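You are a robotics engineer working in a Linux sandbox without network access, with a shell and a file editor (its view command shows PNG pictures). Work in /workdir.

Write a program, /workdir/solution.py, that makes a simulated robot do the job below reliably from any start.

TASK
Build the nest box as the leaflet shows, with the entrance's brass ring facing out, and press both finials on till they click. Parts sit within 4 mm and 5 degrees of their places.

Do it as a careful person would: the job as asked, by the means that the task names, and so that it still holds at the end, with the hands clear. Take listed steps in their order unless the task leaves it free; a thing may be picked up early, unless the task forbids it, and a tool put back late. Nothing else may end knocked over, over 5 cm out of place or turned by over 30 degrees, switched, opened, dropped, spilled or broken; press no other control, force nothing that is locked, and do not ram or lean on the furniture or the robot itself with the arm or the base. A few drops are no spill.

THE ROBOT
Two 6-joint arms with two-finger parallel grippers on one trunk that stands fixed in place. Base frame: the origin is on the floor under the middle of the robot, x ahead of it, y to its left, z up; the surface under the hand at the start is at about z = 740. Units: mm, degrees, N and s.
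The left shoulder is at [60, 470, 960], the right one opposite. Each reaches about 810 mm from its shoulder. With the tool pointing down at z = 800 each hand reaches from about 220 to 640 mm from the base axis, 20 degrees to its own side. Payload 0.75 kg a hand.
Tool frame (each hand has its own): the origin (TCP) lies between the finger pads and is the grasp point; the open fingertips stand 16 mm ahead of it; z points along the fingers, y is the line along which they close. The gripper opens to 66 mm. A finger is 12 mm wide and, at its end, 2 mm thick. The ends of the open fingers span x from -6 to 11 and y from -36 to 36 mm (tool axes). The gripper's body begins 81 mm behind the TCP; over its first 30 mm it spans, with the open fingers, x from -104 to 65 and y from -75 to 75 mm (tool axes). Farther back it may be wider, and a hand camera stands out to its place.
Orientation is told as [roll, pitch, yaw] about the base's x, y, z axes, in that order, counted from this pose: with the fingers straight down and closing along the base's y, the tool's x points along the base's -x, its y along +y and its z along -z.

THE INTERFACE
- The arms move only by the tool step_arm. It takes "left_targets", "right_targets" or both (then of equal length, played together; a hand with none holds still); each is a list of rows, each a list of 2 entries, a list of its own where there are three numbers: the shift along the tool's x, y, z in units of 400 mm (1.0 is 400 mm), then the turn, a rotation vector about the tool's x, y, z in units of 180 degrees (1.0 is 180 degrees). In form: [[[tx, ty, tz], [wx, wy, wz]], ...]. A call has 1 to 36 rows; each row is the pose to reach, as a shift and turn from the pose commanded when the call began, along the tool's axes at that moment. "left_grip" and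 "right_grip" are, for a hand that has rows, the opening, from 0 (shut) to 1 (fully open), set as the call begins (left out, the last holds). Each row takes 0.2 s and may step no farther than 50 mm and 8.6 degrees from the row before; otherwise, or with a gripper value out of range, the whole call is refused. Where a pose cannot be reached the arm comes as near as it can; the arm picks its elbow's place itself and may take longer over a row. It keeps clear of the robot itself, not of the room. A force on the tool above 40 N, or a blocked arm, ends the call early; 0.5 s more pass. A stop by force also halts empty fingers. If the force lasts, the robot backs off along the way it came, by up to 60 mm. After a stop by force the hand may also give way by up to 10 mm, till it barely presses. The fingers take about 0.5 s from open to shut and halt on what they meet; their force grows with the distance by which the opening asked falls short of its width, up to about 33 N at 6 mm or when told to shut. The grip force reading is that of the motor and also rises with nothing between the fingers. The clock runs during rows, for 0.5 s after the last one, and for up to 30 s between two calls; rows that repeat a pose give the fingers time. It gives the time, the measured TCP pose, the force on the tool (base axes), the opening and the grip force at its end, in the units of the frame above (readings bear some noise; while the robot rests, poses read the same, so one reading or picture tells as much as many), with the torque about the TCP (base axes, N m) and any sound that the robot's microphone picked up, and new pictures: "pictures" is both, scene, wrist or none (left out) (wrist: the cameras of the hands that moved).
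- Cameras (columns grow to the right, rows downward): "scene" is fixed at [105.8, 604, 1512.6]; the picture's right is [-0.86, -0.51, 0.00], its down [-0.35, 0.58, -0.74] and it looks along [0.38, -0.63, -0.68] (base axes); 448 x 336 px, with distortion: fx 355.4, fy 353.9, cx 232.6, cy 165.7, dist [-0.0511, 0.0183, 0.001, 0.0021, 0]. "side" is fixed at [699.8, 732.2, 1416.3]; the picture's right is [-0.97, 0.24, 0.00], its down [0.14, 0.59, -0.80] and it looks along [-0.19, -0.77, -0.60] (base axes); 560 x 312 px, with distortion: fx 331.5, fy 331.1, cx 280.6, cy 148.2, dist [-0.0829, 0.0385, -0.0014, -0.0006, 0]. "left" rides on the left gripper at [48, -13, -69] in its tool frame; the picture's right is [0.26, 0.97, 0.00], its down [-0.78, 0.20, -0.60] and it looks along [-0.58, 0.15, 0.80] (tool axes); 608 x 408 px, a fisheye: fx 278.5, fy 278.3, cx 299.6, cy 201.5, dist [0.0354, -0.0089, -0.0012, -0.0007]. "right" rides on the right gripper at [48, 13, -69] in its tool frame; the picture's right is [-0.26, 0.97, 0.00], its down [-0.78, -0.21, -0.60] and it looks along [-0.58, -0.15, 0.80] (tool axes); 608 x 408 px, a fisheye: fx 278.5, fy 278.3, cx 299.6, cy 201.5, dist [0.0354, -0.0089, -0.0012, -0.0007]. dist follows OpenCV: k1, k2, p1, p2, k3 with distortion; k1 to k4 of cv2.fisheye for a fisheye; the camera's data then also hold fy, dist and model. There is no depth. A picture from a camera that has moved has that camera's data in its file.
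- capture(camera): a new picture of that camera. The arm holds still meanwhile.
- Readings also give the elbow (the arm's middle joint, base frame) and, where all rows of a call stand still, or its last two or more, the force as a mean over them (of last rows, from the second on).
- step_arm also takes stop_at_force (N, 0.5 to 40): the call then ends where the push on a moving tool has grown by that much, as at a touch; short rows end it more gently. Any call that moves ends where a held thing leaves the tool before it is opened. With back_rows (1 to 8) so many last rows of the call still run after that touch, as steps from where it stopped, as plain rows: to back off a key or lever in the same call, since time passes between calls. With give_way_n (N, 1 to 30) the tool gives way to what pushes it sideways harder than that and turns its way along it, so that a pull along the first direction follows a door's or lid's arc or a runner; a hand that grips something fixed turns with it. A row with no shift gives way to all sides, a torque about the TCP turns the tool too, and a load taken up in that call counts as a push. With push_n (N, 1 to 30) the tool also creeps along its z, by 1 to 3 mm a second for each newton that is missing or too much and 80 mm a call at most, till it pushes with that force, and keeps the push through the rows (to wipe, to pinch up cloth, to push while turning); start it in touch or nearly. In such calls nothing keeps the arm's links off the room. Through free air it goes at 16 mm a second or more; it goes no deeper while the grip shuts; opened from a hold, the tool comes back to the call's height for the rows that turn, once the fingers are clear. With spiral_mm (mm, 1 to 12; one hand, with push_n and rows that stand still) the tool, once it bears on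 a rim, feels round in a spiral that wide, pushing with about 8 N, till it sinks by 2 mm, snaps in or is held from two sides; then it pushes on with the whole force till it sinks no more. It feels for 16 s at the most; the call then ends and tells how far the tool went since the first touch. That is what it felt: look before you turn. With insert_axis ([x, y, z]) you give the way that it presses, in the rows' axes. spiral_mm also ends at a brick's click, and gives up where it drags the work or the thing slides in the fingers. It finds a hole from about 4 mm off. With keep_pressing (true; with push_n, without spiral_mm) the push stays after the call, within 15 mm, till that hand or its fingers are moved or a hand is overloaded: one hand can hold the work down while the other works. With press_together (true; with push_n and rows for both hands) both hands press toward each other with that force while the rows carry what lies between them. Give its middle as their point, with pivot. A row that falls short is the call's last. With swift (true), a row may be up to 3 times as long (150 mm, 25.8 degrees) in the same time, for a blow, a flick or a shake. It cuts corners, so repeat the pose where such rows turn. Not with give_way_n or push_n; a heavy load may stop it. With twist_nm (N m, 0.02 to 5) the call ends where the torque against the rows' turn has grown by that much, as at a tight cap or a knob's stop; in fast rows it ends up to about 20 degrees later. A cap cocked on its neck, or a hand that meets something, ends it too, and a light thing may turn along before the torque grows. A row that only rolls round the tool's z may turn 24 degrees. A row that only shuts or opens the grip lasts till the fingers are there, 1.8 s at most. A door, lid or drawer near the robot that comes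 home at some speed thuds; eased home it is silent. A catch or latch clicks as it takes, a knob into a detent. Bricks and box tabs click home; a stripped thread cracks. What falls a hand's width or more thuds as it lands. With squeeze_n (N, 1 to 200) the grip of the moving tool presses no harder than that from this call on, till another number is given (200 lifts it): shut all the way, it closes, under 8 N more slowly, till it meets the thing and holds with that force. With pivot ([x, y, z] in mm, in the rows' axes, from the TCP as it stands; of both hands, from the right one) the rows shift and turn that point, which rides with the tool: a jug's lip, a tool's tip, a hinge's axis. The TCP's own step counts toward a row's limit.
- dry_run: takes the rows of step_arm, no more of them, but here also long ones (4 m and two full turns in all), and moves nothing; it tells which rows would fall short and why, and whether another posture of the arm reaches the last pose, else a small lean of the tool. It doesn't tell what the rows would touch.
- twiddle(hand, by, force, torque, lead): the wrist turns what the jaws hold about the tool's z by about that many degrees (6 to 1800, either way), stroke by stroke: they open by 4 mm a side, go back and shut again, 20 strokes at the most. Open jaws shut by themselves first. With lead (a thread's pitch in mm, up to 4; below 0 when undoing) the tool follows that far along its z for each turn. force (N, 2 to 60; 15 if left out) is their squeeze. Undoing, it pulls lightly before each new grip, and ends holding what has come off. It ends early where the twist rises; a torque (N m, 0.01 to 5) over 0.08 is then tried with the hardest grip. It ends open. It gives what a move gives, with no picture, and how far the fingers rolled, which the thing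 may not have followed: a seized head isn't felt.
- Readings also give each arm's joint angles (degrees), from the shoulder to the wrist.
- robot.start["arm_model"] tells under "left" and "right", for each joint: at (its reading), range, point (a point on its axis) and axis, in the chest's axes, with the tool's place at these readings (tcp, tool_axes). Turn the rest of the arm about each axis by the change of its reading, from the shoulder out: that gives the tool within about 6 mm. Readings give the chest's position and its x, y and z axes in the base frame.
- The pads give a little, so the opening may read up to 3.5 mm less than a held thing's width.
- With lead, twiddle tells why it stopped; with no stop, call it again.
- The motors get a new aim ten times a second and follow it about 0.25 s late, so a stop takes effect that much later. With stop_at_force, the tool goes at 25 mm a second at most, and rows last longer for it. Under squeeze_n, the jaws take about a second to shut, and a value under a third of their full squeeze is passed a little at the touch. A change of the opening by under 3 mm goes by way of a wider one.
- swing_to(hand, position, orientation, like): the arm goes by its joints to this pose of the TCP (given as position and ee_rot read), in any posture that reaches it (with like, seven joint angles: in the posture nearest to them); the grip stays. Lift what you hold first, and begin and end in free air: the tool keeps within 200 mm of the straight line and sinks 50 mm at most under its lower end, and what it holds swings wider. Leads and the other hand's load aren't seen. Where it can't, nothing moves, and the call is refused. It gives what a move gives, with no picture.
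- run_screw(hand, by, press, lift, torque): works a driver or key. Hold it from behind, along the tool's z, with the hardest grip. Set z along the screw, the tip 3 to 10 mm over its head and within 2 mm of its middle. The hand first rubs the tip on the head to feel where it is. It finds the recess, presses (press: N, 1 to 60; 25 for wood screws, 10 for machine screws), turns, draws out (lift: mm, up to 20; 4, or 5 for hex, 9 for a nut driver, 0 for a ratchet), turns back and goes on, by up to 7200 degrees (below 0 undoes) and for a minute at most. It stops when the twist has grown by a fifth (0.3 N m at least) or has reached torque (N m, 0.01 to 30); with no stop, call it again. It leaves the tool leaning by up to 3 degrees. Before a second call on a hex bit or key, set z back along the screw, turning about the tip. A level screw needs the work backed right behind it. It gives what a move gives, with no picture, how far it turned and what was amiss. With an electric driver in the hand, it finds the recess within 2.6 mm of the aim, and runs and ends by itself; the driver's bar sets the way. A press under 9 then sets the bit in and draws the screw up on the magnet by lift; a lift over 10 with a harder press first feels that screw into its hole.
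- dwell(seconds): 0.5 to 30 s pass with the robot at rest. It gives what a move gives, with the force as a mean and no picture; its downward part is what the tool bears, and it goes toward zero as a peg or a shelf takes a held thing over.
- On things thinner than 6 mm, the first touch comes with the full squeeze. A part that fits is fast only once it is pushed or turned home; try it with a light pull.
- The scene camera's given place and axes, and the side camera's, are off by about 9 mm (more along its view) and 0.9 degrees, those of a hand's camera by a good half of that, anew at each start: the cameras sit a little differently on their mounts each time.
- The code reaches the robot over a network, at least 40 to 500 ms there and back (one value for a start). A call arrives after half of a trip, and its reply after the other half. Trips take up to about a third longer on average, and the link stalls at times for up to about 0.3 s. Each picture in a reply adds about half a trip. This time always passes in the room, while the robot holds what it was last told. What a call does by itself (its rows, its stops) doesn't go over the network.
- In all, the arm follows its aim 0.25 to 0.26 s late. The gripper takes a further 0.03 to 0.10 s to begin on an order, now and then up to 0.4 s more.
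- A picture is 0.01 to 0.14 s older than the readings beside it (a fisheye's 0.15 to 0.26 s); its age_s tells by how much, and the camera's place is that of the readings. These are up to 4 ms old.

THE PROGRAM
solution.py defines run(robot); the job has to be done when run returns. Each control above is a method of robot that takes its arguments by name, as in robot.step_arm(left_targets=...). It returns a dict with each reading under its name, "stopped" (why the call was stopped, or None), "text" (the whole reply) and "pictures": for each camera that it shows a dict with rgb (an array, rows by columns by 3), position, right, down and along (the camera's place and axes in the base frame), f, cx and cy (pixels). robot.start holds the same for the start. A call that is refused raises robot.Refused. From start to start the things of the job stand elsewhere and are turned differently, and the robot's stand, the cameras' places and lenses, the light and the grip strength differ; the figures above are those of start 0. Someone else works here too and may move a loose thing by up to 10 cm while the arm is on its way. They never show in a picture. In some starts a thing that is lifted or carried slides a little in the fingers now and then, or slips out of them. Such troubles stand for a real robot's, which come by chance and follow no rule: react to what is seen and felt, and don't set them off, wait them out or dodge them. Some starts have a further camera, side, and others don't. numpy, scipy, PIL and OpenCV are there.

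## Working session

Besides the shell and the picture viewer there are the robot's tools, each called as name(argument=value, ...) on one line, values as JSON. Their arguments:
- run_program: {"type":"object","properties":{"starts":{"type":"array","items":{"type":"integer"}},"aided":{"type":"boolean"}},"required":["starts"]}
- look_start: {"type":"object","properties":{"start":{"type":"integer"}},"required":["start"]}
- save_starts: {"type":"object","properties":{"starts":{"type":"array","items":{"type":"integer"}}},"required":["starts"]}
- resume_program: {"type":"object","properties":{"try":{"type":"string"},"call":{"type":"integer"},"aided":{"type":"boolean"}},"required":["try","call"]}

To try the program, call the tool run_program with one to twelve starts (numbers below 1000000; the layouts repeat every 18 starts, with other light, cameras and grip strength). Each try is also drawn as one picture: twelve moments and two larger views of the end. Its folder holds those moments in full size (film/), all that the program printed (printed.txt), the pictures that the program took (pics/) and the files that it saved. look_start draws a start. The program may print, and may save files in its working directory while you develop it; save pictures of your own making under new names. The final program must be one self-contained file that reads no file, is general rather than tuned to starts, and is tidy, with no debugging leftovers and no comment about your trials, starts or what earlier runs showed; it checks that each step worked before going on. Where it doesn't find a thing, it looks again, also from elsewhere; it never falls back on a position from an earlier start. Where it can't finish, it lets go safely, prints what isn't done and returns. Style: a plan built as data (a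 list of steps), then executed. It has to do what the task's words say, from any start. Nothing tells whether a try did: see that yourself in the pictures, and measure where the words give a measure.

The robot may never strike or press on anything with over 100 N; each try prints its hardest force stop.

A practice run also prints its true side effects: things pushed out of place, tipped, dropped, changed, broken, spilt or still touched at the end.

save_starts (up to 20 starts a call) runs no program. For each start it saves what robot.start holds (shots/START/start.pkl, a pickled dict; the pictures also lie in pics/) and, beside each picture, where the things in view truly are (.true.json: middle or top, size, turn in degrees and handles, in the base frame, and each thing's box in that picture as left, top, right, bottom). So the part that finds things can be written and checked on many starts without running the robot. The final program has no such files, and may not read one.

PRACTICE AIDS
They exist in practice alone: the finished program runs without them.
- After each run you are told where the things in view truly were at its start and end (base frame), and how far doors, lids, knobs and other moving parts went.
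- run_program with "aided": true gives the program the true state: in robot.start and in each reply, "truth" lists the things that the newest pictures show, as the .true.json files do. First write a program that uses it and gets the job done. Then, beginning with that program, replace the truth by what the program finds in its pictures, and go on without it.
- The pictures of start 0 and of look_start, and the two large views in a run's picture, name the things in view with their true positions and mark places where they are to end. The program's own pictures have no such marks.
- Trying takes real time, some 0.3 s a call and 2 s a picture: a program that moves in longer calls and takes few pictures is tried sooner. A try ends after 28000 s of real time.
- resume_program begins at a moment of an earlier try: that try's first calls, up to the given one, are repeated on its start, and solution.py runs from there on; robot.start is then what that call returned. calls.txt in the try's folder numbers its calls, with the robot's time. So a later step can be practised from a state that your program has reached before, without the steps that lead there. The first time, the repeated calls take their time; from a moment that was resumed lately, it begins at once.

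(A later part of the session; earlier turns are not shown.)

```bash
cd /workdir; cp -r src bak/src18; cat > dev/sum.sh <<'E'
#!/bin/bash
# one line per run: taps per part, and anything odd
for d in /workdir/runs/$1*; do echo -n "== $(basename $d): "; awk '/ FIT /{printf " %s%s%.0f",substr($3,1,2),toupper(substr($5,1,1)),$4} / PASS /{printf " H%.0f+%.0f",$4,$5} / MOVE /{printf " M-%s",substr($3,1,2)} / DRAG /{printf " D"} /  tap /{printf "%s",($NF=="IN")?"":"."} /  seated .*False/{printf "?"} / DONE /{if($3<0.5||$5>3||$6<-2)printf "[%s %s %s %s]",$1,$3,$5,$6} /snap/{printf "*";next} /RELOCATED/{printf " <%s reloc %s>",$1,$3} /TROUBLE|Error|Trouble|  ! /{printf " <%s>",substr($0,1,90)} /KEPT last/{printf " | call %s t %s\n",$1,$5}' $d/notes.txt; done
E
dev/sum.sh 018; tail -22 runs/018_start45/notes.txt | cut -c1-200
```

```text
== 018_start39:  M-ri M-ga M-fi M-fi M-pe D poL1 poL0 poL0 poL0 waL4[235 0.93 3.69 -0.73] waL3[260 0.87 4.31 0.7] waL0 enL0 peL0 gaR2 M-ga gaR1 roR0 H1+2 riL1..[493 0.47 1.06 -4.76] fiL1* fiR1* | call 537 t 1388.9
== 018_start40:  M-pe D poL3 poL0 poL1 poL3 waL10 waL12[181 0.89 0.69 -2.42] waL1 enL1 peL1 M-ga gaR4 M-ga gaR1 roR2 H1+2 H2+5. fiR4* fiR2* | call 474 t 1189.9
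== 018_start41:  M-ri M-ga M-fi M-fi M-fi M-pe D poL1[149 0.9 4.91 -0.58] poL0 poL0 poL0 waL4 waL3 waL0 enL0 peL0? gaR2.. M-ga gaR1 roR1 H1+2 riL1 fiL1* fiR1* | call 551 t 1352.2
== 018_start43:  M-ga M-fi M-fi M-pe D poL1 poL0 poL0 poL1 waL5 waL2 waL0 enL0 peR2 gaR2 gaR1 roR0 H1+2? H13+1[442 0.27 1.49 -4.92] fiL1* fiL0* | call 486 t 1382.3
== 018_start45:  <47 TROUBLE could not find: gable> <KeyError: 'left'> | call 47 t 242.8
== 018_start49:  M-ga M-fi M-pe <53   ! None {'left hand out of reach, approached as far as the arm can': "row 3 (row 3: th> <53 TROUBLE the left arm was stopped on its way> M-pe D <69 TROUBLE things have been moved> <74 reloc floor> M-ri D poL1 poL0 poL0 poL0 waL6 waL3. waL0 enL0 peL0 gaR1 gaR1[369 0.85 3.04 -0.97] roR0 H1+2 riL1 fiL1* fiR1* | call 491 t 1240.9
== 018_start50:  M-ri M-fi M-pe D poL1 poL0 poL0 poL0 waL4 waL3 waL0? <254   ! None {'heard': 'thud'}> <255   ! None {'heard': 'thud'}>[256 0.39 3.33 -1.29][257 0.83 35.67 3.83] <257 TROUBLE the wall did not stay in its place> <265 TROUBLE the fingers did not get hold of the wall> <267 TROUBLE the wall has fallen where it cannot be picked up> | call 268 t 684.5
== 018_start56:  M-pe D poL1[65 0.8 3.85 -0.21] poL0 poL0 poL1 waL3 waL2 waL0 enL0[233 0.78 2.99 -2.46] peR6 M-ga gaR2 gaR1 roR1 H1+2 H4+2 fiR2* fiR4* | call 451 t 1284.3
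19 votes [-107.8    0.  -102.3 -210.2] [-103.9  -67.1    0.   -36.8] [ -73.6 -126.1  -52.5    0. ] [-118.2    0.  -126.8 -245. ] [44.  -3.5] [-16.2 -15.8] [-11.   -5.8] [-3.7  0. ]
47 TROUBLE could not find: gable
47 Traceback (most recent call last):
  File "solution.py", line 2395, in run
    try: plain_run(TAPPED)
         ~~~~~~~~~^^^^^^^^
  File "solution.py", line 2326, in run
    carry_out(builder, *step)
    ~~~~~~~~~^^^^^^^^^^^^^^^^
  File "solution.py", line 2315, in carry_out
    return skill(builder, *arguments)
  File "solution.py", line 1417, in survey
    views = [View(arm, Shot(self.reply['pictures'][arm.name]), self.reply) for arm in world.arms]
                            ~~~~~~~~~~~~~~~~~~~~~~^^^^^^^^^^
KeyError: 'left'

47 KEPT last time 242.8
```

```bash
cd /workdir; awk '$1>=205' runs/018_start50/notes.txt | cut -c1-190
```

```text
205   in 95.16 [ 0.3 -0.7 95.2  0.1  0.2  0.1] [ 2.4 -2.7  6.4]
206   in 63.16 [-0.4 -0.6 62.9  0.2  0.3 -0. ] [ 1.8 -2.   4.6]
207   in 31.16 [-0.5 -2.6 31.2 -0.1  0.3  0.3] [ 1.9 -2.   6.5]
208   in -0.84 [-1.5 -2.7  0.9 -0.3  0.5 -0. ] [ 3.4 -2.9  7.3]
209   push 4 [-1.9 -2.   0.5 -0.3  0.5 -0.1] [-8.6  6.2  8.8] 7.1
211   watched 1.0 [ 0.8 -0.6  0.9  0.1 -0.4 -0.7] 
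211   seated [ 0.8 -0.6  0.9  0.1 -0.4 -0.7] True
214 DONE 0.84 143 0.53 -0.41 [ 0.3  0.1  0.1  0.  -0.4 -0.4]
214 STEP 7
214 KEPT k7 time 554.5
214 FIT wall 0.2 left [456.4 353.9 817.4] z [ 0.2 -0.  -1. ] [ -1.3   0.  127.4]
216   sighted 0.72 178 [ 0.  0. -0. -0.  0.  0.]
218   at grip 0.17 0.47
219   width 6.7 32.6
222    poor post:7/45 post:31/160 wall:30/34
222   held 0.88 [ 1.7 -4.  -1.9 -3.4  2.8 -0.9] 6.8
225    poor post:29/241 post:26/226 wall rack:0/41 wall:43/113 wall:30/71 wall:46/90
225   watched 0.46 [  0.7   9.8 152.6  16.7   0.   -0.7] [ 0.2  0.8 -0.6]
226   hover (3.24, -9.8)
227   hover (2.36, -9.21)
228   hover (2.14, -7.93)
229   hover (1.61, -7.21)
230   felt [  4.8  -5.4 119.1  -1.5  -1.3  -0.2]
231    poor post:21/175 wall:19/55 wall:7/73 wall:21/69
231   held 0.21 [ 1.7 -4.1 -1.9 -3.4  2.8 -0.9] 6.7
231   tap [  4.8  -4.7 119.1  -1.4  -1.3  -1. ] IN
232   in 88.2 [ 3.   3.4 98.5  0.6  0.9 -0.7] [-2.6 -4.7 30. ]
233   push 4 [ 9.2  1.3 95.1  0.   0.2 -1.2] [-2.2 -5.4 23. ] 7.1
234   push 7 [20.3 -1.3 90.1 -0.7 -1.3 -1.4] [-7.8  1.2 22.9] 7.0
236    poor floor:31/95 post rack:49/49 post:23/229 post:0/120 post:15/214 post:24/223 wall:32/112 wall:5/69 wall:36/128 ridge:14/74
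236   watched 0.36 [22.8 -2.3 89.9 -0.9 -1.5 -1.7] 
237    poor wall:32/74 wall:13/111 perch:42/32
237   held 0.13 [ 1.7 -4.1 -1.9 -3.4  2.8 -0.9] 7.0
237   seated [23.7 -0.1 89.8 -0.8 -1.7  0.8] False
239    poor post:7/34 post:33/124 wall:7/69 wall:10/40 wall:11/83
239   held 0.11 [ 1.7 -4.1 -1.9 -3.4  2.8 -0.9] 7.0
242    poor floor:17/95 post:26/286 post:3/124 post:21/212 post:28/226 wall:16/151 wall:23/66 wall:36/88 ridge:49/76
242   watched 0.36 [  0.5   1.9 145.1  15.7  -0.6   0.2] 
243   hover (1.5, -3.51)
244   felt [ -1.6  -4.1 127.6  -0.9   0.1   0.7]
245    poor post:37/136 post:39/134 wall:28/51 wall:9/66 wall:42/163
245   held 0.42 [ 1.7 -4.1 -1.9 -3.4  2.8 -0.9] 7.0
245   tap [ -1.5  -4.4 127.6  -0.9   0.    0.6] IN
246   in 95.64 [-2.6 -1.3 97.9 -0.1  0.7  0.3] [ 1.1 -0.7  8.4]
247   in 63.64 [-2.1 -0.1 67.7 -0.   0.6  0.3] [-0.2 -0.2 10.3]
248   in 31.64 [-1.1  0.7 33.7 -0.   0.5 -0. ] [ 0.5 -1.4  8.2]
249   in -0.36 [-2.9  1.7  3.5  0.1  0.8 -0.3] [ 0.4 -2.7  8.4]
250   push 4 [-2.4 -1.3  1.  -0.5  0.7 -0.2] [-0.9 -0.7  7.8] 7.0
252    poor floor:12/77 post:23/224 post:14/102 post:14/169 post:27/232 wall:21/156 wall:23/96 wall:28/57 entrance:4/29 ridge:3/77
252   watched 0.28 [-3.1 -1.6  1.  -0.6  0.8 -0.2] 
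253    poor post rack:37/160 post:36/38 post:47/58 wall:13/179
253   held 0.13 [ 1.7 -4.1 -1.9 -3.4  2.8 -0.9] 7.0
253   seated [-3.  -1.2  0.7 -0.5  0.8 -0.2] True
254   ! None {'heard': 'thud'}
255   ! None {'heard': 'thud'}
256    poor floor:23/30 post:27/146 post:48/73 wall:7/44 wall:39/113
256 DONE 0.39 113 3.33 -1.29 [-3.  -1.3  0.7 -0.5  0.8 -0.2]
257    poor floor:16/82 post rack:0/42 post:25/283 post:34/103 post:26/146 post:23/227 wall:23/143 wall:25/62
257 DONE 0.83 122 35.67 3.83 [-28.7 -19.7  -6.1 -11.5   2.7   2.2]
257 TROUBLE the wall did not stay in its place
260    poor post:19/254 post:49/130 wall:12/80
260   sighted 0.12 80 [-0.  0. -0.  0. -0.  0.]
262   at grip 0.55 0.74
263   width 0.3 25.5
265 TROUBLE the fingers did not get hold of the wall
267    poor post:7/31 wall:50/104
267 TROUBLE the wall has fallen where it cannot be picked up
268 KEPT last time 684.5
```

```bash
cd /workdir; ls; ls runs | tail -12; wc -l src/*.py; cat src/a_head.py src/k_plan.py
```

```text
__pycache__
bak
dev
layouts.txt
pics
runs
shots
solution.py
src
start0
v
017_start36
017_start38
017_start46
017_start49
018_start39
018_start40
018_start41
018_start43
018_start45
018_start49
018_start50
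018_start56
   112 src/a_head.py
   211 src/b_shape.py
   136 src/c_kin.py
   359 src/d_world.py
   182 src/e_find.py
   113 src/f_paths.py
   139 src/g_drive.py
   230 src/h_scout.py
   306 src/i_grips.py
   498 src/j_skills.py
    47 src/k_plan.py
  2333 total
"""Builds the nest box. Lengths are in mm, angles in degrees, poses are 4 x 4 matrices."""
import collections
import contextlib
import itertools
import math

import cv2
import numpy as np
from scipy.spatial import ConvexHull, cKDTree

TABLE, OPEN = 740.0, 66.0
DOWN = np.diag([-1.0, 1.0, -1.0])
UP = np.array([0.0, 0.0, 1.0])


class Trouble(Exception):
    """A step did not work out."""


class Hopeless(Trouble):
    """A step did not work out, and another try would not help."""


# ---------------------------------------------------------------- geometry

def norm(v):
    return np.linalg.norm(v, axis=-1)


def unit(v):
    v = np.asarray(v, float)
    return v / (norm(v)[..., None] + 1e-12)


def turn(vector):
    return cv2.Rodrigues(np.radians(np.asarray(vector, float)))[0]


def turn_of(R):
    return np.degrees(cv2.Rodrigues(np.ascontiguousarray(R[:3, :3]))[0].ravel())


def rx(angle):
    c, s = math.cos(math.radians(angle)), math.sin(math.radians(angle))
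    return np.array([[1, 0, 0], [0, c, -s], [0, s, c]])


def ry(angle):
    c, s = math.cos(math.radians(angle)), math.sin(math.radians(angle))
    return np.array([[c, 0, s], [0, 1, 0], [-s, 0, c]])


def rz(angle):
    c, s = math.cos(math.radians(angle)), math.sin(math.radians(angle))
    return np.array([[c, -s, 0], [s, c, 0], [0, 0, 1]])


def pose(place=(0, 0, 0), R=None):
    T = np.eye(4)
    T[:3, 3] = place
    if R is not None:
        T[:3, :3] = R
    return T


def inv(T):
    return pose(-T[:3, :3].T @ T[:3, 3], T[:3, :3].T)


def apply(T, points):
    return np.asarray(points, float) @ T[:3, :3].T + T[:3, 3]


def shifted(T, by):
    return pose(by) @ T


def nudge(twist):
    return pose(twist[:3], turn(twist[3:]))


def twist_of(T):
    return np.concatenate([T[:3, 3], turn_of(T)])


def adjoint(T):
    """Takes a small twist from the frame T to the frame that T is given in."""
    A = np.zeros((6, 6))
    A[:3, :3] = A[3:, 3:] = T[:3, :3]
    A[:3, 3:] = np.radians(np.cross(T[:3, 3], T[:3, :3].T).T)
    return A


def blend(A, B, part):
    return pose(A[:3, 3] + part * (B[:3, 3] - A[:3, 3]), A[:3, :3] @ turn(part * turn_of(inv(A) @ B)))


def yaw_of(T):
    return math.degrees(math.atan2(T[1, 0], T[0, 0]))


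def tilt_of(T):
    return math.degrees(math.acos(min(1.0, T[2, 2])))


def circle(centre, axis, radius, count):
    axis = unit(axis)
    u = unit(np.cross(axis, [1, 0, 0] if abs(axis[0]) < 0.9 else [0, 1, 0]))
    angle = np.arange(count)[:, None] * 2 * math.pi / count
    return np.asarray(centre, float) + radius * (np.cos(angle) * u + np.sin(angle) * np.cross(axis, u))




# ---------------------------------------------------------------- the plan

PLACES = [
    ('far right post', post_place(1, -1)), ('far left post', post_place(1, 1)),
    ('near right post', post_place(-1, -1)), ('near left post', post_place(-1, 1)),
    ('right wall', wall_place('wall', 0)), ('back wall', wall_place('wall', 90)), ('left wall', wall_place('wall', 180)),
    ('entrance wall', wall_place('entrance', -90)), ('perch', PERCH_PLACE),
    ('back gable', gable_place(1)), ('front gable', gable_place(-1)),
    ('left roof board', roof_place(1)), ('right roof board', roof_place(-1)), ('ridge bar', RIDGE_PLACE),
    ('back finial', finial_place(1)), ('front finial', finial_place(-1)),
]
PLAN = [
    ('find the parts', Builder.survey),
    ('bring the floor board within reach', Builder.prepare, [place for _, place in PLACES]),
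    *[('fit the ' + name, Builder.fit, place) for name, place in PLACES],
    ('take the hands clear', Builder.retire),
]
TRIES = 6


def carry_out(builder, skill, *arguments):
    for attempt in range(TRIES):
        try:
            if attempt:
                builder.recover()
            builder.find_lost()
            return skill(builder, *arguments)
        except Trouble as trouble:
            note('TROUBLE', trouble)
            if attempt == TRIES - 1 or isinstance(trouble, Hopeless):
                raise


def run(robot):
    builder = Builder(robot)
    for number, (_, *step) in enumerate(PLAN):
        try:
            carry_out(builder, *step)
        except (Trouble, robot.Refused) as trouble:
            builder.give_up()
            print('Stopped:', trouble)
            print('Not done:', '; '.join(step[0] for step in PLAN[number:]))
            return
        note('STEP', number)
    print('The nest box is built.')
```

```bash
cd /workdir; cat src/d_world.py
```

```text
# ---------------------------------------------------------------- pictures

def camera_pose(picture):
    u, _, vt = np.linalg.svd(np.array([picture['right'], picture['down'], picture['along']], float).T)
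    return pose(picture['position'], u @ vt)


class Shot:
    """A picture from a hand's fisheye camera."""

    def __init__(self, picture):
        self.rgb, self.k = picture['rgb'], picture['dist']
        self.focal = np.array([picture['f'], picture['fy']])
        self.centre = np.array([picture['cx'], picture['cy']])
        self.size = np.array(self.rgb.shape[1::-1])
        self.image = cv2.GaussianBlur(self.rgb.astype(np.float32), (0, 0), 0.6)
        self.image = 16 * np.sqrt(self.image + 20)
        self.blurred = {}

    def project(self, points):
        k = self.k
        r = np.hypot(points[..., 0], points[..., 1]) + 1e-9
        t = np.arctan2(r, points[..., 2])
        s = np.minimum(t * t, 2.0)
        scale = t * (1 + s * (k[0] + s * (k[1] + s * (k[2] + s * k[3])))) / r
        return points[..., :2] * scale[..., None] * self.focal + self.centre

    def rays(self, pixels):
        k = self.k
        flat = (np.asarray(pixels, float) - self.centre) / self.focal
        t = d = norm(flat) + 1e-9
        for _ in range(6):
            s = t * t
            t = d / (1 + s * (k[0] + s * (k[1] + s * (k[2] + s * k[3]))))
        return np.concatenate([flat * (np.sin(t) / d)[..., None], np.cos(t)[..., None]], -1)

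    def inside(self, pixels):
        return ((pixels > 4) & (pixels < self.size - 5)).all(-1) & (norm(pixels - self.centre) < 292)

    @staticmethod
    def sample(image, pixels):
        return cv2.remap(image, pixels.astype(np.float32), None, cv2.INTER_LINEAR)

    def grain(self, blur):
        """The edges' directions as doubled angles, as long as the edge is clear."""
        if not self.blurred:
            gx, gy = cv2.Sobel(self.image, -1, 1, 0) / 8, cv2.Sobel(self.image, -1, 0, 1) / 8
            power = (gx * gx + gy * gy).sum(2) + 50
            self.blurred[0] = np.dstack([(gx * gx - gy * gy).sum(2) / power, 2 * (gx * gy).sum(2) / power])
        if blur not in self.blurred:
            self.blurred[blur] = cv2.GaussianBlur(self.blurred[0], (0, 0), blur)
        return self.blurred[blur]

    def crossings(self, pixels, normals, reach):
        """The offsets and strengths of the three clearest edges across each pixel."""
        steps = np.arange(-reach - 1, reach + 1.01, 0.5)
        line = pixels[:, None] + normals[:, None] * steps[:, None]
        along = (normals[:, ::-1] * [1.3, -1.3])[:, None]
        profile = sum(self.sample(self.image, line + k * along) for k in (-1, 0, 1)) / 3
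        slope = norm(profile[:, 2:] - profile[:, :-2])
        a, b, c = slope[:, :-2], slope[:, 1:-1], slope[:, 2:]
        strength = np.where((b > a) & (b >= c) & (b > 3), b, 0)
        offset = steps[2:-2] + 0.25 * (a - c) / np.minimum(a - 2 * b + c, -1e-6)
        best = np.argsort(-strength, 1)[:, :3]
        return np.take_along_axis(offset, best, 1), np.take_along_axis(strength, best, 1)


class Trace:
    """The visible edge points of one shape in one picture, and how they move with its twist in the camera's frame."""

    def __init__(self, shot, shape, T, screens, step):
        points, tangents, self.edge = shape.outline(inv(T)[:3, 3], step)
        points, tangents = apply(T, points), tangents @ T[:3, :3].T
        self.pixels = shot.project(points)
        along = shot.project(points + 0.1 * tangents) - self.pixels
        keep = shot.inside(self.pixels) & (norm(along) * norm(points) > 0.02 * shot.focal[0]) & (norm(points) > 35)
        for screen, back, margin in screens:
            if keep.any():
                keep[keep] = ~screen.hides(back[:3, 3], apply(back, points[keep]), margin)
        self.points, self.pixels, self.edge = points[keep], self.pixels[keep], self.edge[keep]
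        self.normals = unit(along[keep, ::-1] * [-1, 1])
        flow = np.stack([shot.project(self.points + d) - self.pixels for d in 0.01 * np.eye(3)], -1) / 0.01
        self.flow = np.concatenate([flow, np.radians(np.cross(self.points[:, None], flow))], -1)
        self.rate = np.einsum('ni,nij->nj', self.normals, self.flow)
        self.weight = 1 / (1 + np.bincount(self.edge)[self.edge] / 5.0) if keep.any() else np.zeros(0)

    def __len__(self):
        return len(self.edge)

    def spread(self, doubt):
        """By how many pixels the edges may be off, given the twist's covariance."""
        return math.sqrt(max(0.0, np.percentile(((self.rate @ doubt) * self.rate).sum(1), 85)))

    def match(self, moved, width):
        miss = self.offsets - moved[:, None]
        trust = self.strengths ** 2 / (self.strengths ** 2 + 50) / (1 + (miss / width) ** 2) ** 2
        rows, best = np.arange(len(miss)), trust.argmax(1)
        return self.offsets[rows, best], trust[rows, best] * self.weight


def root(covariance):
    values, vectors = np.linalg.eigh(covariance)
    return vectors * np.sqrt(values.clip(0))


def sweep(shot, traces, doubt, spread):
    """Searches the twist, drawn from the covariance doubt, that lays the traces on the picture's edges."""
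    pick = slice(None, None, 1 + sum(map(len, traces)) // 350)
    pixels, normals, flow = (np.concatenate([getattr(t, key) for t in traces])[pick]
                             for key in ('pixels', 'normals', 'flow'))
    doubled = np.stack([normals[:, 0] ** 2 - normals[:, 1] ** 2, 2 * normals[:, 0] * normals[:, 1]], -1)
    scale = root(doubt)
    flow = (flow.reshape(-1, 6) @ scale).T.astype(np.float32)
    random = np.random.default_rng(0)
    best, size = np.zeros((1, 6)), 1.3
    while True:
        blur = 4 if size * spread > 8 else 2 if size * spread > 2.5 else 1
        count = 700 if len(best) > 1 else int(min(4000, 500 + 200 * spread))
        tries = best[random.integers(len(best), size=count)] + size * random.normal(size=(count, 6))
        tries[:len(best)] = best
        places = (tries.astype(np.float32) @ flow).reshape(count, -1, 2) + pixels.astype(np.float32)
        seen = shot.sample(shot.grain(blur), places).reshape(count, -1) @ doubled.ravel().astype(np.float32)
        score = seen / len(pixels) * blur ** 0.7 - 0.004 * (tries ** 2).sum(1)
        best = tries[np.argsort(-score)[:12]]
        if size * spread < 0.8:
            return scale @ best[0]
        size *= 0.55


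# ---------------------------------------------------------------- what is where

ON_TABLE = np.array([1, 1, 0.02, 0.01, 0.01, 1])


class Body:
    """A thing whose pose is given in its holder's frame: the room, an arm's tool or another body."""

    def __init__(self, kind, first):
        self.kind, self.shape, self.slot = kind, SHAPES[kind], slice(first, first + 6)
        self.holder, self.local = None, np.eye(4)
        self.fit, self.seen, self.home, self.origin, self.lost = 0.0, 0, None, None, False

    def pose(self):
        if self.holder is None:
            return self.local
        return (self.holder.tool() if isinstance(self.holder, Arm) else self.holder.pose()) @ self.local

    def middle(self):
        return apply(self.pose(), self.shape.middle)

    def carrier(self):
        return self.holder.carrier() if isinstance(self.holder, Body) else self.holder

    def sway(self, size):
        J = np.zeros((6, size)) if self.holder is None else self.holder.sway(size)
        J[:, self.slot] = adjoint(self.pose())
        return J


class World:
    """A Kalman filter over the arms' errors and the bodies' poses, fed by edges in the hands' pictures."""

    def __init__(self, start):
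        self.arms = [Arm(name, start, i * len(ARM_DOUBT)) for i, name in enumerate(('left', 'right'))]
        self.cov = np.diag(np.tile(ARM_DOUBT, 2) ** 2)
        self.bodies, self.table = [], None

    def other(self, arm):
        return self.arms[arm is self.arms[0]]

    def of_kind(self, *kinds):
        return [body for body in self.bodies if body.kind in kinds]

    def add(self, kind, local, doubt, holder=None):
        body = Body(kind, len(self.cov))
        self.cov = np.pad(self.cov, (0, 6))
        self.bodies.append(body)
        self.put(body, local, doubt, holder)
        return body

    def put(self, body, local, doubt, holder=None, about=None):
        body.local, body.holder = local, holder
        self.cov[body.slot], self.cov[:, body.slot] = 0, 0
        self.loosen(body, doubt, about)

    def loosen(self, body, doubt, about=None):
        """Adds doubt, given in the frame about that rides with the body."""
        A = np.eye(6) if about is None else adjoint(about)
        self.cov[body.slot, body.slot] += A @ np.diag(np.square(doubt)) @ A.T

    def relabel(self, body, kind, yaw):
        body.kind, body.shape = kind, SHAPES[kind]
        self.reframe(body, pose(R=rz(yaw)))

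    def reframe(self, body, T):
        """Counts the body's pose from its frame T on."""
        A = adjoint(inv(T))
        body.local = body.local @ T
        self.cov[body.slot] = A @ self.cov[body.slot]
        self.cov[:, body.slot] = self.cov[:, body.slot] @ A.T

    def hand_over(self, body, holder):
        """Gives the body a new holder and leaves it where it is."""
        size, T = len(self.cov), body.pose()
        J = body.sway(size) - (0 if holder is None else holder.sway(size))
        F = np.eye(size)
        F[body.slot] = adjoint(inv(T)) @ J
        self.cov = F @ self.cov @ F.T
        body.holder, body.local = holder, np.eye(4)
        body.local = inv(body.pose()) @ T

    def read(self, reply):
        for arm in self.arms:
            before = arm.q
            arm.read(reply)
            keep = math.exp(-np.abs(arm.q - before).max() / 25 - 0.03)
            rows = np.arange(arm.slot.start, arm.slot.stop)[WOBBLE]
            arm.error[WOBBLE] *= keep
            self.cov[rows] *= keep
            self.cov[:, rows] *= keep
            self.cov[rows, rows] += (1 - keep ** 2) * ARM_DOUBT[WOBBLE] ** 2

    def state(self):
        return [arm.error for arm in self.arms], [body.local for body in self.bodies]

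    def set_state(self, state, change):
        for arm, error in zip(self.arms, state[0]):
            arm.error = error + change[arm.slot]
        for body, local in zip(self.bodies, state[1]):
            body.local = local @ nudge(change[body.slot])

    def link(self, arm, body):
        """How the body's twist in the arm's camera frame follows from the state; None stands for the room."""
        size = len(self.cov)
        J = (0 if body is None else body.sway(size)) - arm.sway(size)
        J = adjoint(inv(arm.camera())) @ J
        J[:, arm.slot][:, MOUNT] -= np.eye(6)
        return J

    def screens(self, arm, camera=None):
        """All that may hide something from the arm's camera."""
        other, C = self.other(arm), arm.camera() if camera is None else camera
        things = [(body.shape, body.pose(), -0.25) for body in self.bodies]
        things += [(shape, T, 1.0) for shape, T in arm.hand(C @ inv(arm.mount()), arm.width)[:2]]
        things += [(shape, T, 2.0) for shape, T in other.bulk(other.q, other.width)]
        return [(shape, inv(T) @ C, margin) for shape, T, margin in things]

    def hidden(self, arm, points, camera=None):
        C = arm.camera() if camera is None else camera
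        local = apply(inv(C), points)
        return np.any([shape.hides(back[:3, 3], apply(back, local), margin)
                       for shape, back, margin in self.screens(arm, C)], 0)

    def traces(self, arm, shot, bodies, step=0.014):
        back, screens, found = inv(arm.camera()), self.screens(arm), {}
        for body in bodies:
            if isinstance(body, Body):
                found[body] = Trace(shot, body.shape, back @ body.pose(), screens, step)
            else:
                shape, T = arm.hand(inv(arm.mount()), arm.width)[body]
                found[body] = Trace(shot, shape, T, [s for s in screens if s[2] < 0 or s[2] > 1], 2 * step)
        return {body: trace for body, trace in found.items() if len(trace) >= 8}

    def adjust(self, arm, shot, bodies, guess, widths):
        """Fits the state to the edges of these bodies (0 and 1 are the arm's fingers), starting from guess."""
        state, size = self.state(), len(self.cov)
        change, cov, traces = guess, self.cov, {}
        for width in widths:
            self.set_state(state, change)
            traces = self.traces(arm, shot, bodies)
            if not traces:
                break
            links = {body: self.link(arm, body if isinstance(body, Body) else arm) for body in traces}
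            discount_crowded(list(traces.values()))
            for trace in traces.values():
                trace.offsets, trace.strengths = shot.crossings(trace.pixels, trace.normals, max(3, int(3 * width)))
            start = change
            for _ in range(4):
                H, g = np.zeros((size, size)), np.zeros(size)
                for body, trace in traces.items():
                    A = links[body]
                    moved = trace.rate @ (A @ (change - start))
                    offset, trust = trace.match(moved, width)
                    weighted = trace.rate.T * trust / max(0.5, 0.5 * width) ** 2
                    H += A.T @ (weighted @ trace.rate) @ A
                    g += A.T @ (weighted @ offset)
                    near = (np.abs(trace.offsets - moved[:, None]) < 1) & (trace.strengths > 4)
                    trace.fit = np.average(near.any(1), weights=trace.clear)
                cov = np.linalg.solve(np.eye(size) + self.cov @ H, self.cov)
                change = cov @ (g + H @ start)
        self.set_state(state, np.zeros(size))
        return change, (cov + cov.T) / 2, traces

    def see(self, arm, shot, least=0.5):
        """Takes in a picture. Each body in view gets a fit: the share of its edges that were found."""
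        state, change, cov = self.state(), np.zeros(len(self.cov)), self.cov
        traces = self.traces(arm, shot, [0, 1] + self.bodies, 0.025)
        links = {body: self.link(arm, body if isinstance(body, Body) else arm) for body in traces}
        room = self.link(arm, None)
        fingers = [body for body in (0, 1) if body in traces]
        standing = [body for body in traces if body not in fingers and body.carrier() is None
                    and traces[body].spread((links[body] - room) @ cov @ (links[body] - room).T) < 4]
        things = [body for body in traces if body not in fingers]
        families = [[body for body in things if head in (body, body.holder)] for head in self.bodies]
        groups = [fingers, standing] + [family for family in families if len(family) > 1] + [[body] for body in things]
        for group in filter(None, groups):
            A = links[max(group, key=lambda body: len(traces[body]))]
            doubt = A @ cov @ A.T
            spread = np.median([traces[body].spread(doubt) for body in group])
            if spread > 1.2:
                self.set_state(state, change)
                now = list(self.traces(arm, shot, group, 0.02).values())
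                if now:
                    twist = sweep(shot, now, doubt, spread)
                    info = sum(t.rate.T @ t.rate / len(t) for t in now) * 8
                    gain = cov @ A.T @ np.linalg.solve(np.eye(6) + info @ doubt, info)
                    change = change + cov @ A.T @ np.linalg.solve(doubt + 1e-6 * np.eye(6), twist)
                    cov = cov - gain @ A @ cov
        self.set_state(state, np.zeros(len(cov)))
        change, cov, traces = self.adjust(arm, shot, list(traces), change, (2.0, 1.2, 0.8))
        good = [body for body, trace in traces.items() if trace.fit >= least]
        for body in self.bodies:
            body.fit, body.seen = (traces[body].fit, len(traces[body])) if body in traces else (0.0, 0)
        if len(good) < len(traces):
            change, cov, _ = self.adjust(arm, shot, good, change, (1.2, 0.8))
        if good:
            self.set_state(state, change)
            self.cov = cov
        return good

    def insist(self, view, body, loose, doubts, about=None):
        """Where the body fits the picture badly, tries whether loose, which carries it, lies farther off."""
        for doubt in doubts:
            if body.fit > 0.8:
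                break
            state, cov, fits = self.state(), self.cov.copy(), [(each.fit, each.seen) for each in self.bodies]
            needed, seen = max(0.55, body.fit + 0.1), body.seen
            self.loosen(loose, doubt, about)
            self.see(view.arm, view.shot)
            if body.fit < needed or body.seen < 0.6 * seen:
                self.set_state(state, np.zeros(len(cov)))
                self.cov = cov
                for each, marks in zip(self.bodies, fits):
                    each.fit, each.seen = marks


def discount_crowded(traces):
    """Edges that run side by side within a few pixels blur into each other and count for little."""
    pixels, normals = (np.concatenate([getattr(t, key) for t in traces]) for key in ('pixels', 'normals'))
    edge = np.concatenate([t.edge + 1000 * k for k, t in enumerate(traces)])
    i, j = cKDTree(pixels).query_pairs(4.0, output_type='ndarray').T
    across = np.abs(((pixels[j] - pixels[i]) * normals[i]).sum(1))
    close = (edge[i] != edge[j]) & (np.abs((normals[i] * normals[j]).sum(1)) > 0.85) & (across > 0.7) & (across < 3)
    clear = np.ones(len(edge))
    clear[i[close]] = clear[j[close]] = 0.1
    for trace, part in zip(traces, np.split(clear, np.cumsum([len(t) for t in traces])[:-1])):
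        trace.clear, trace.weight = part, trace.weight * part
```

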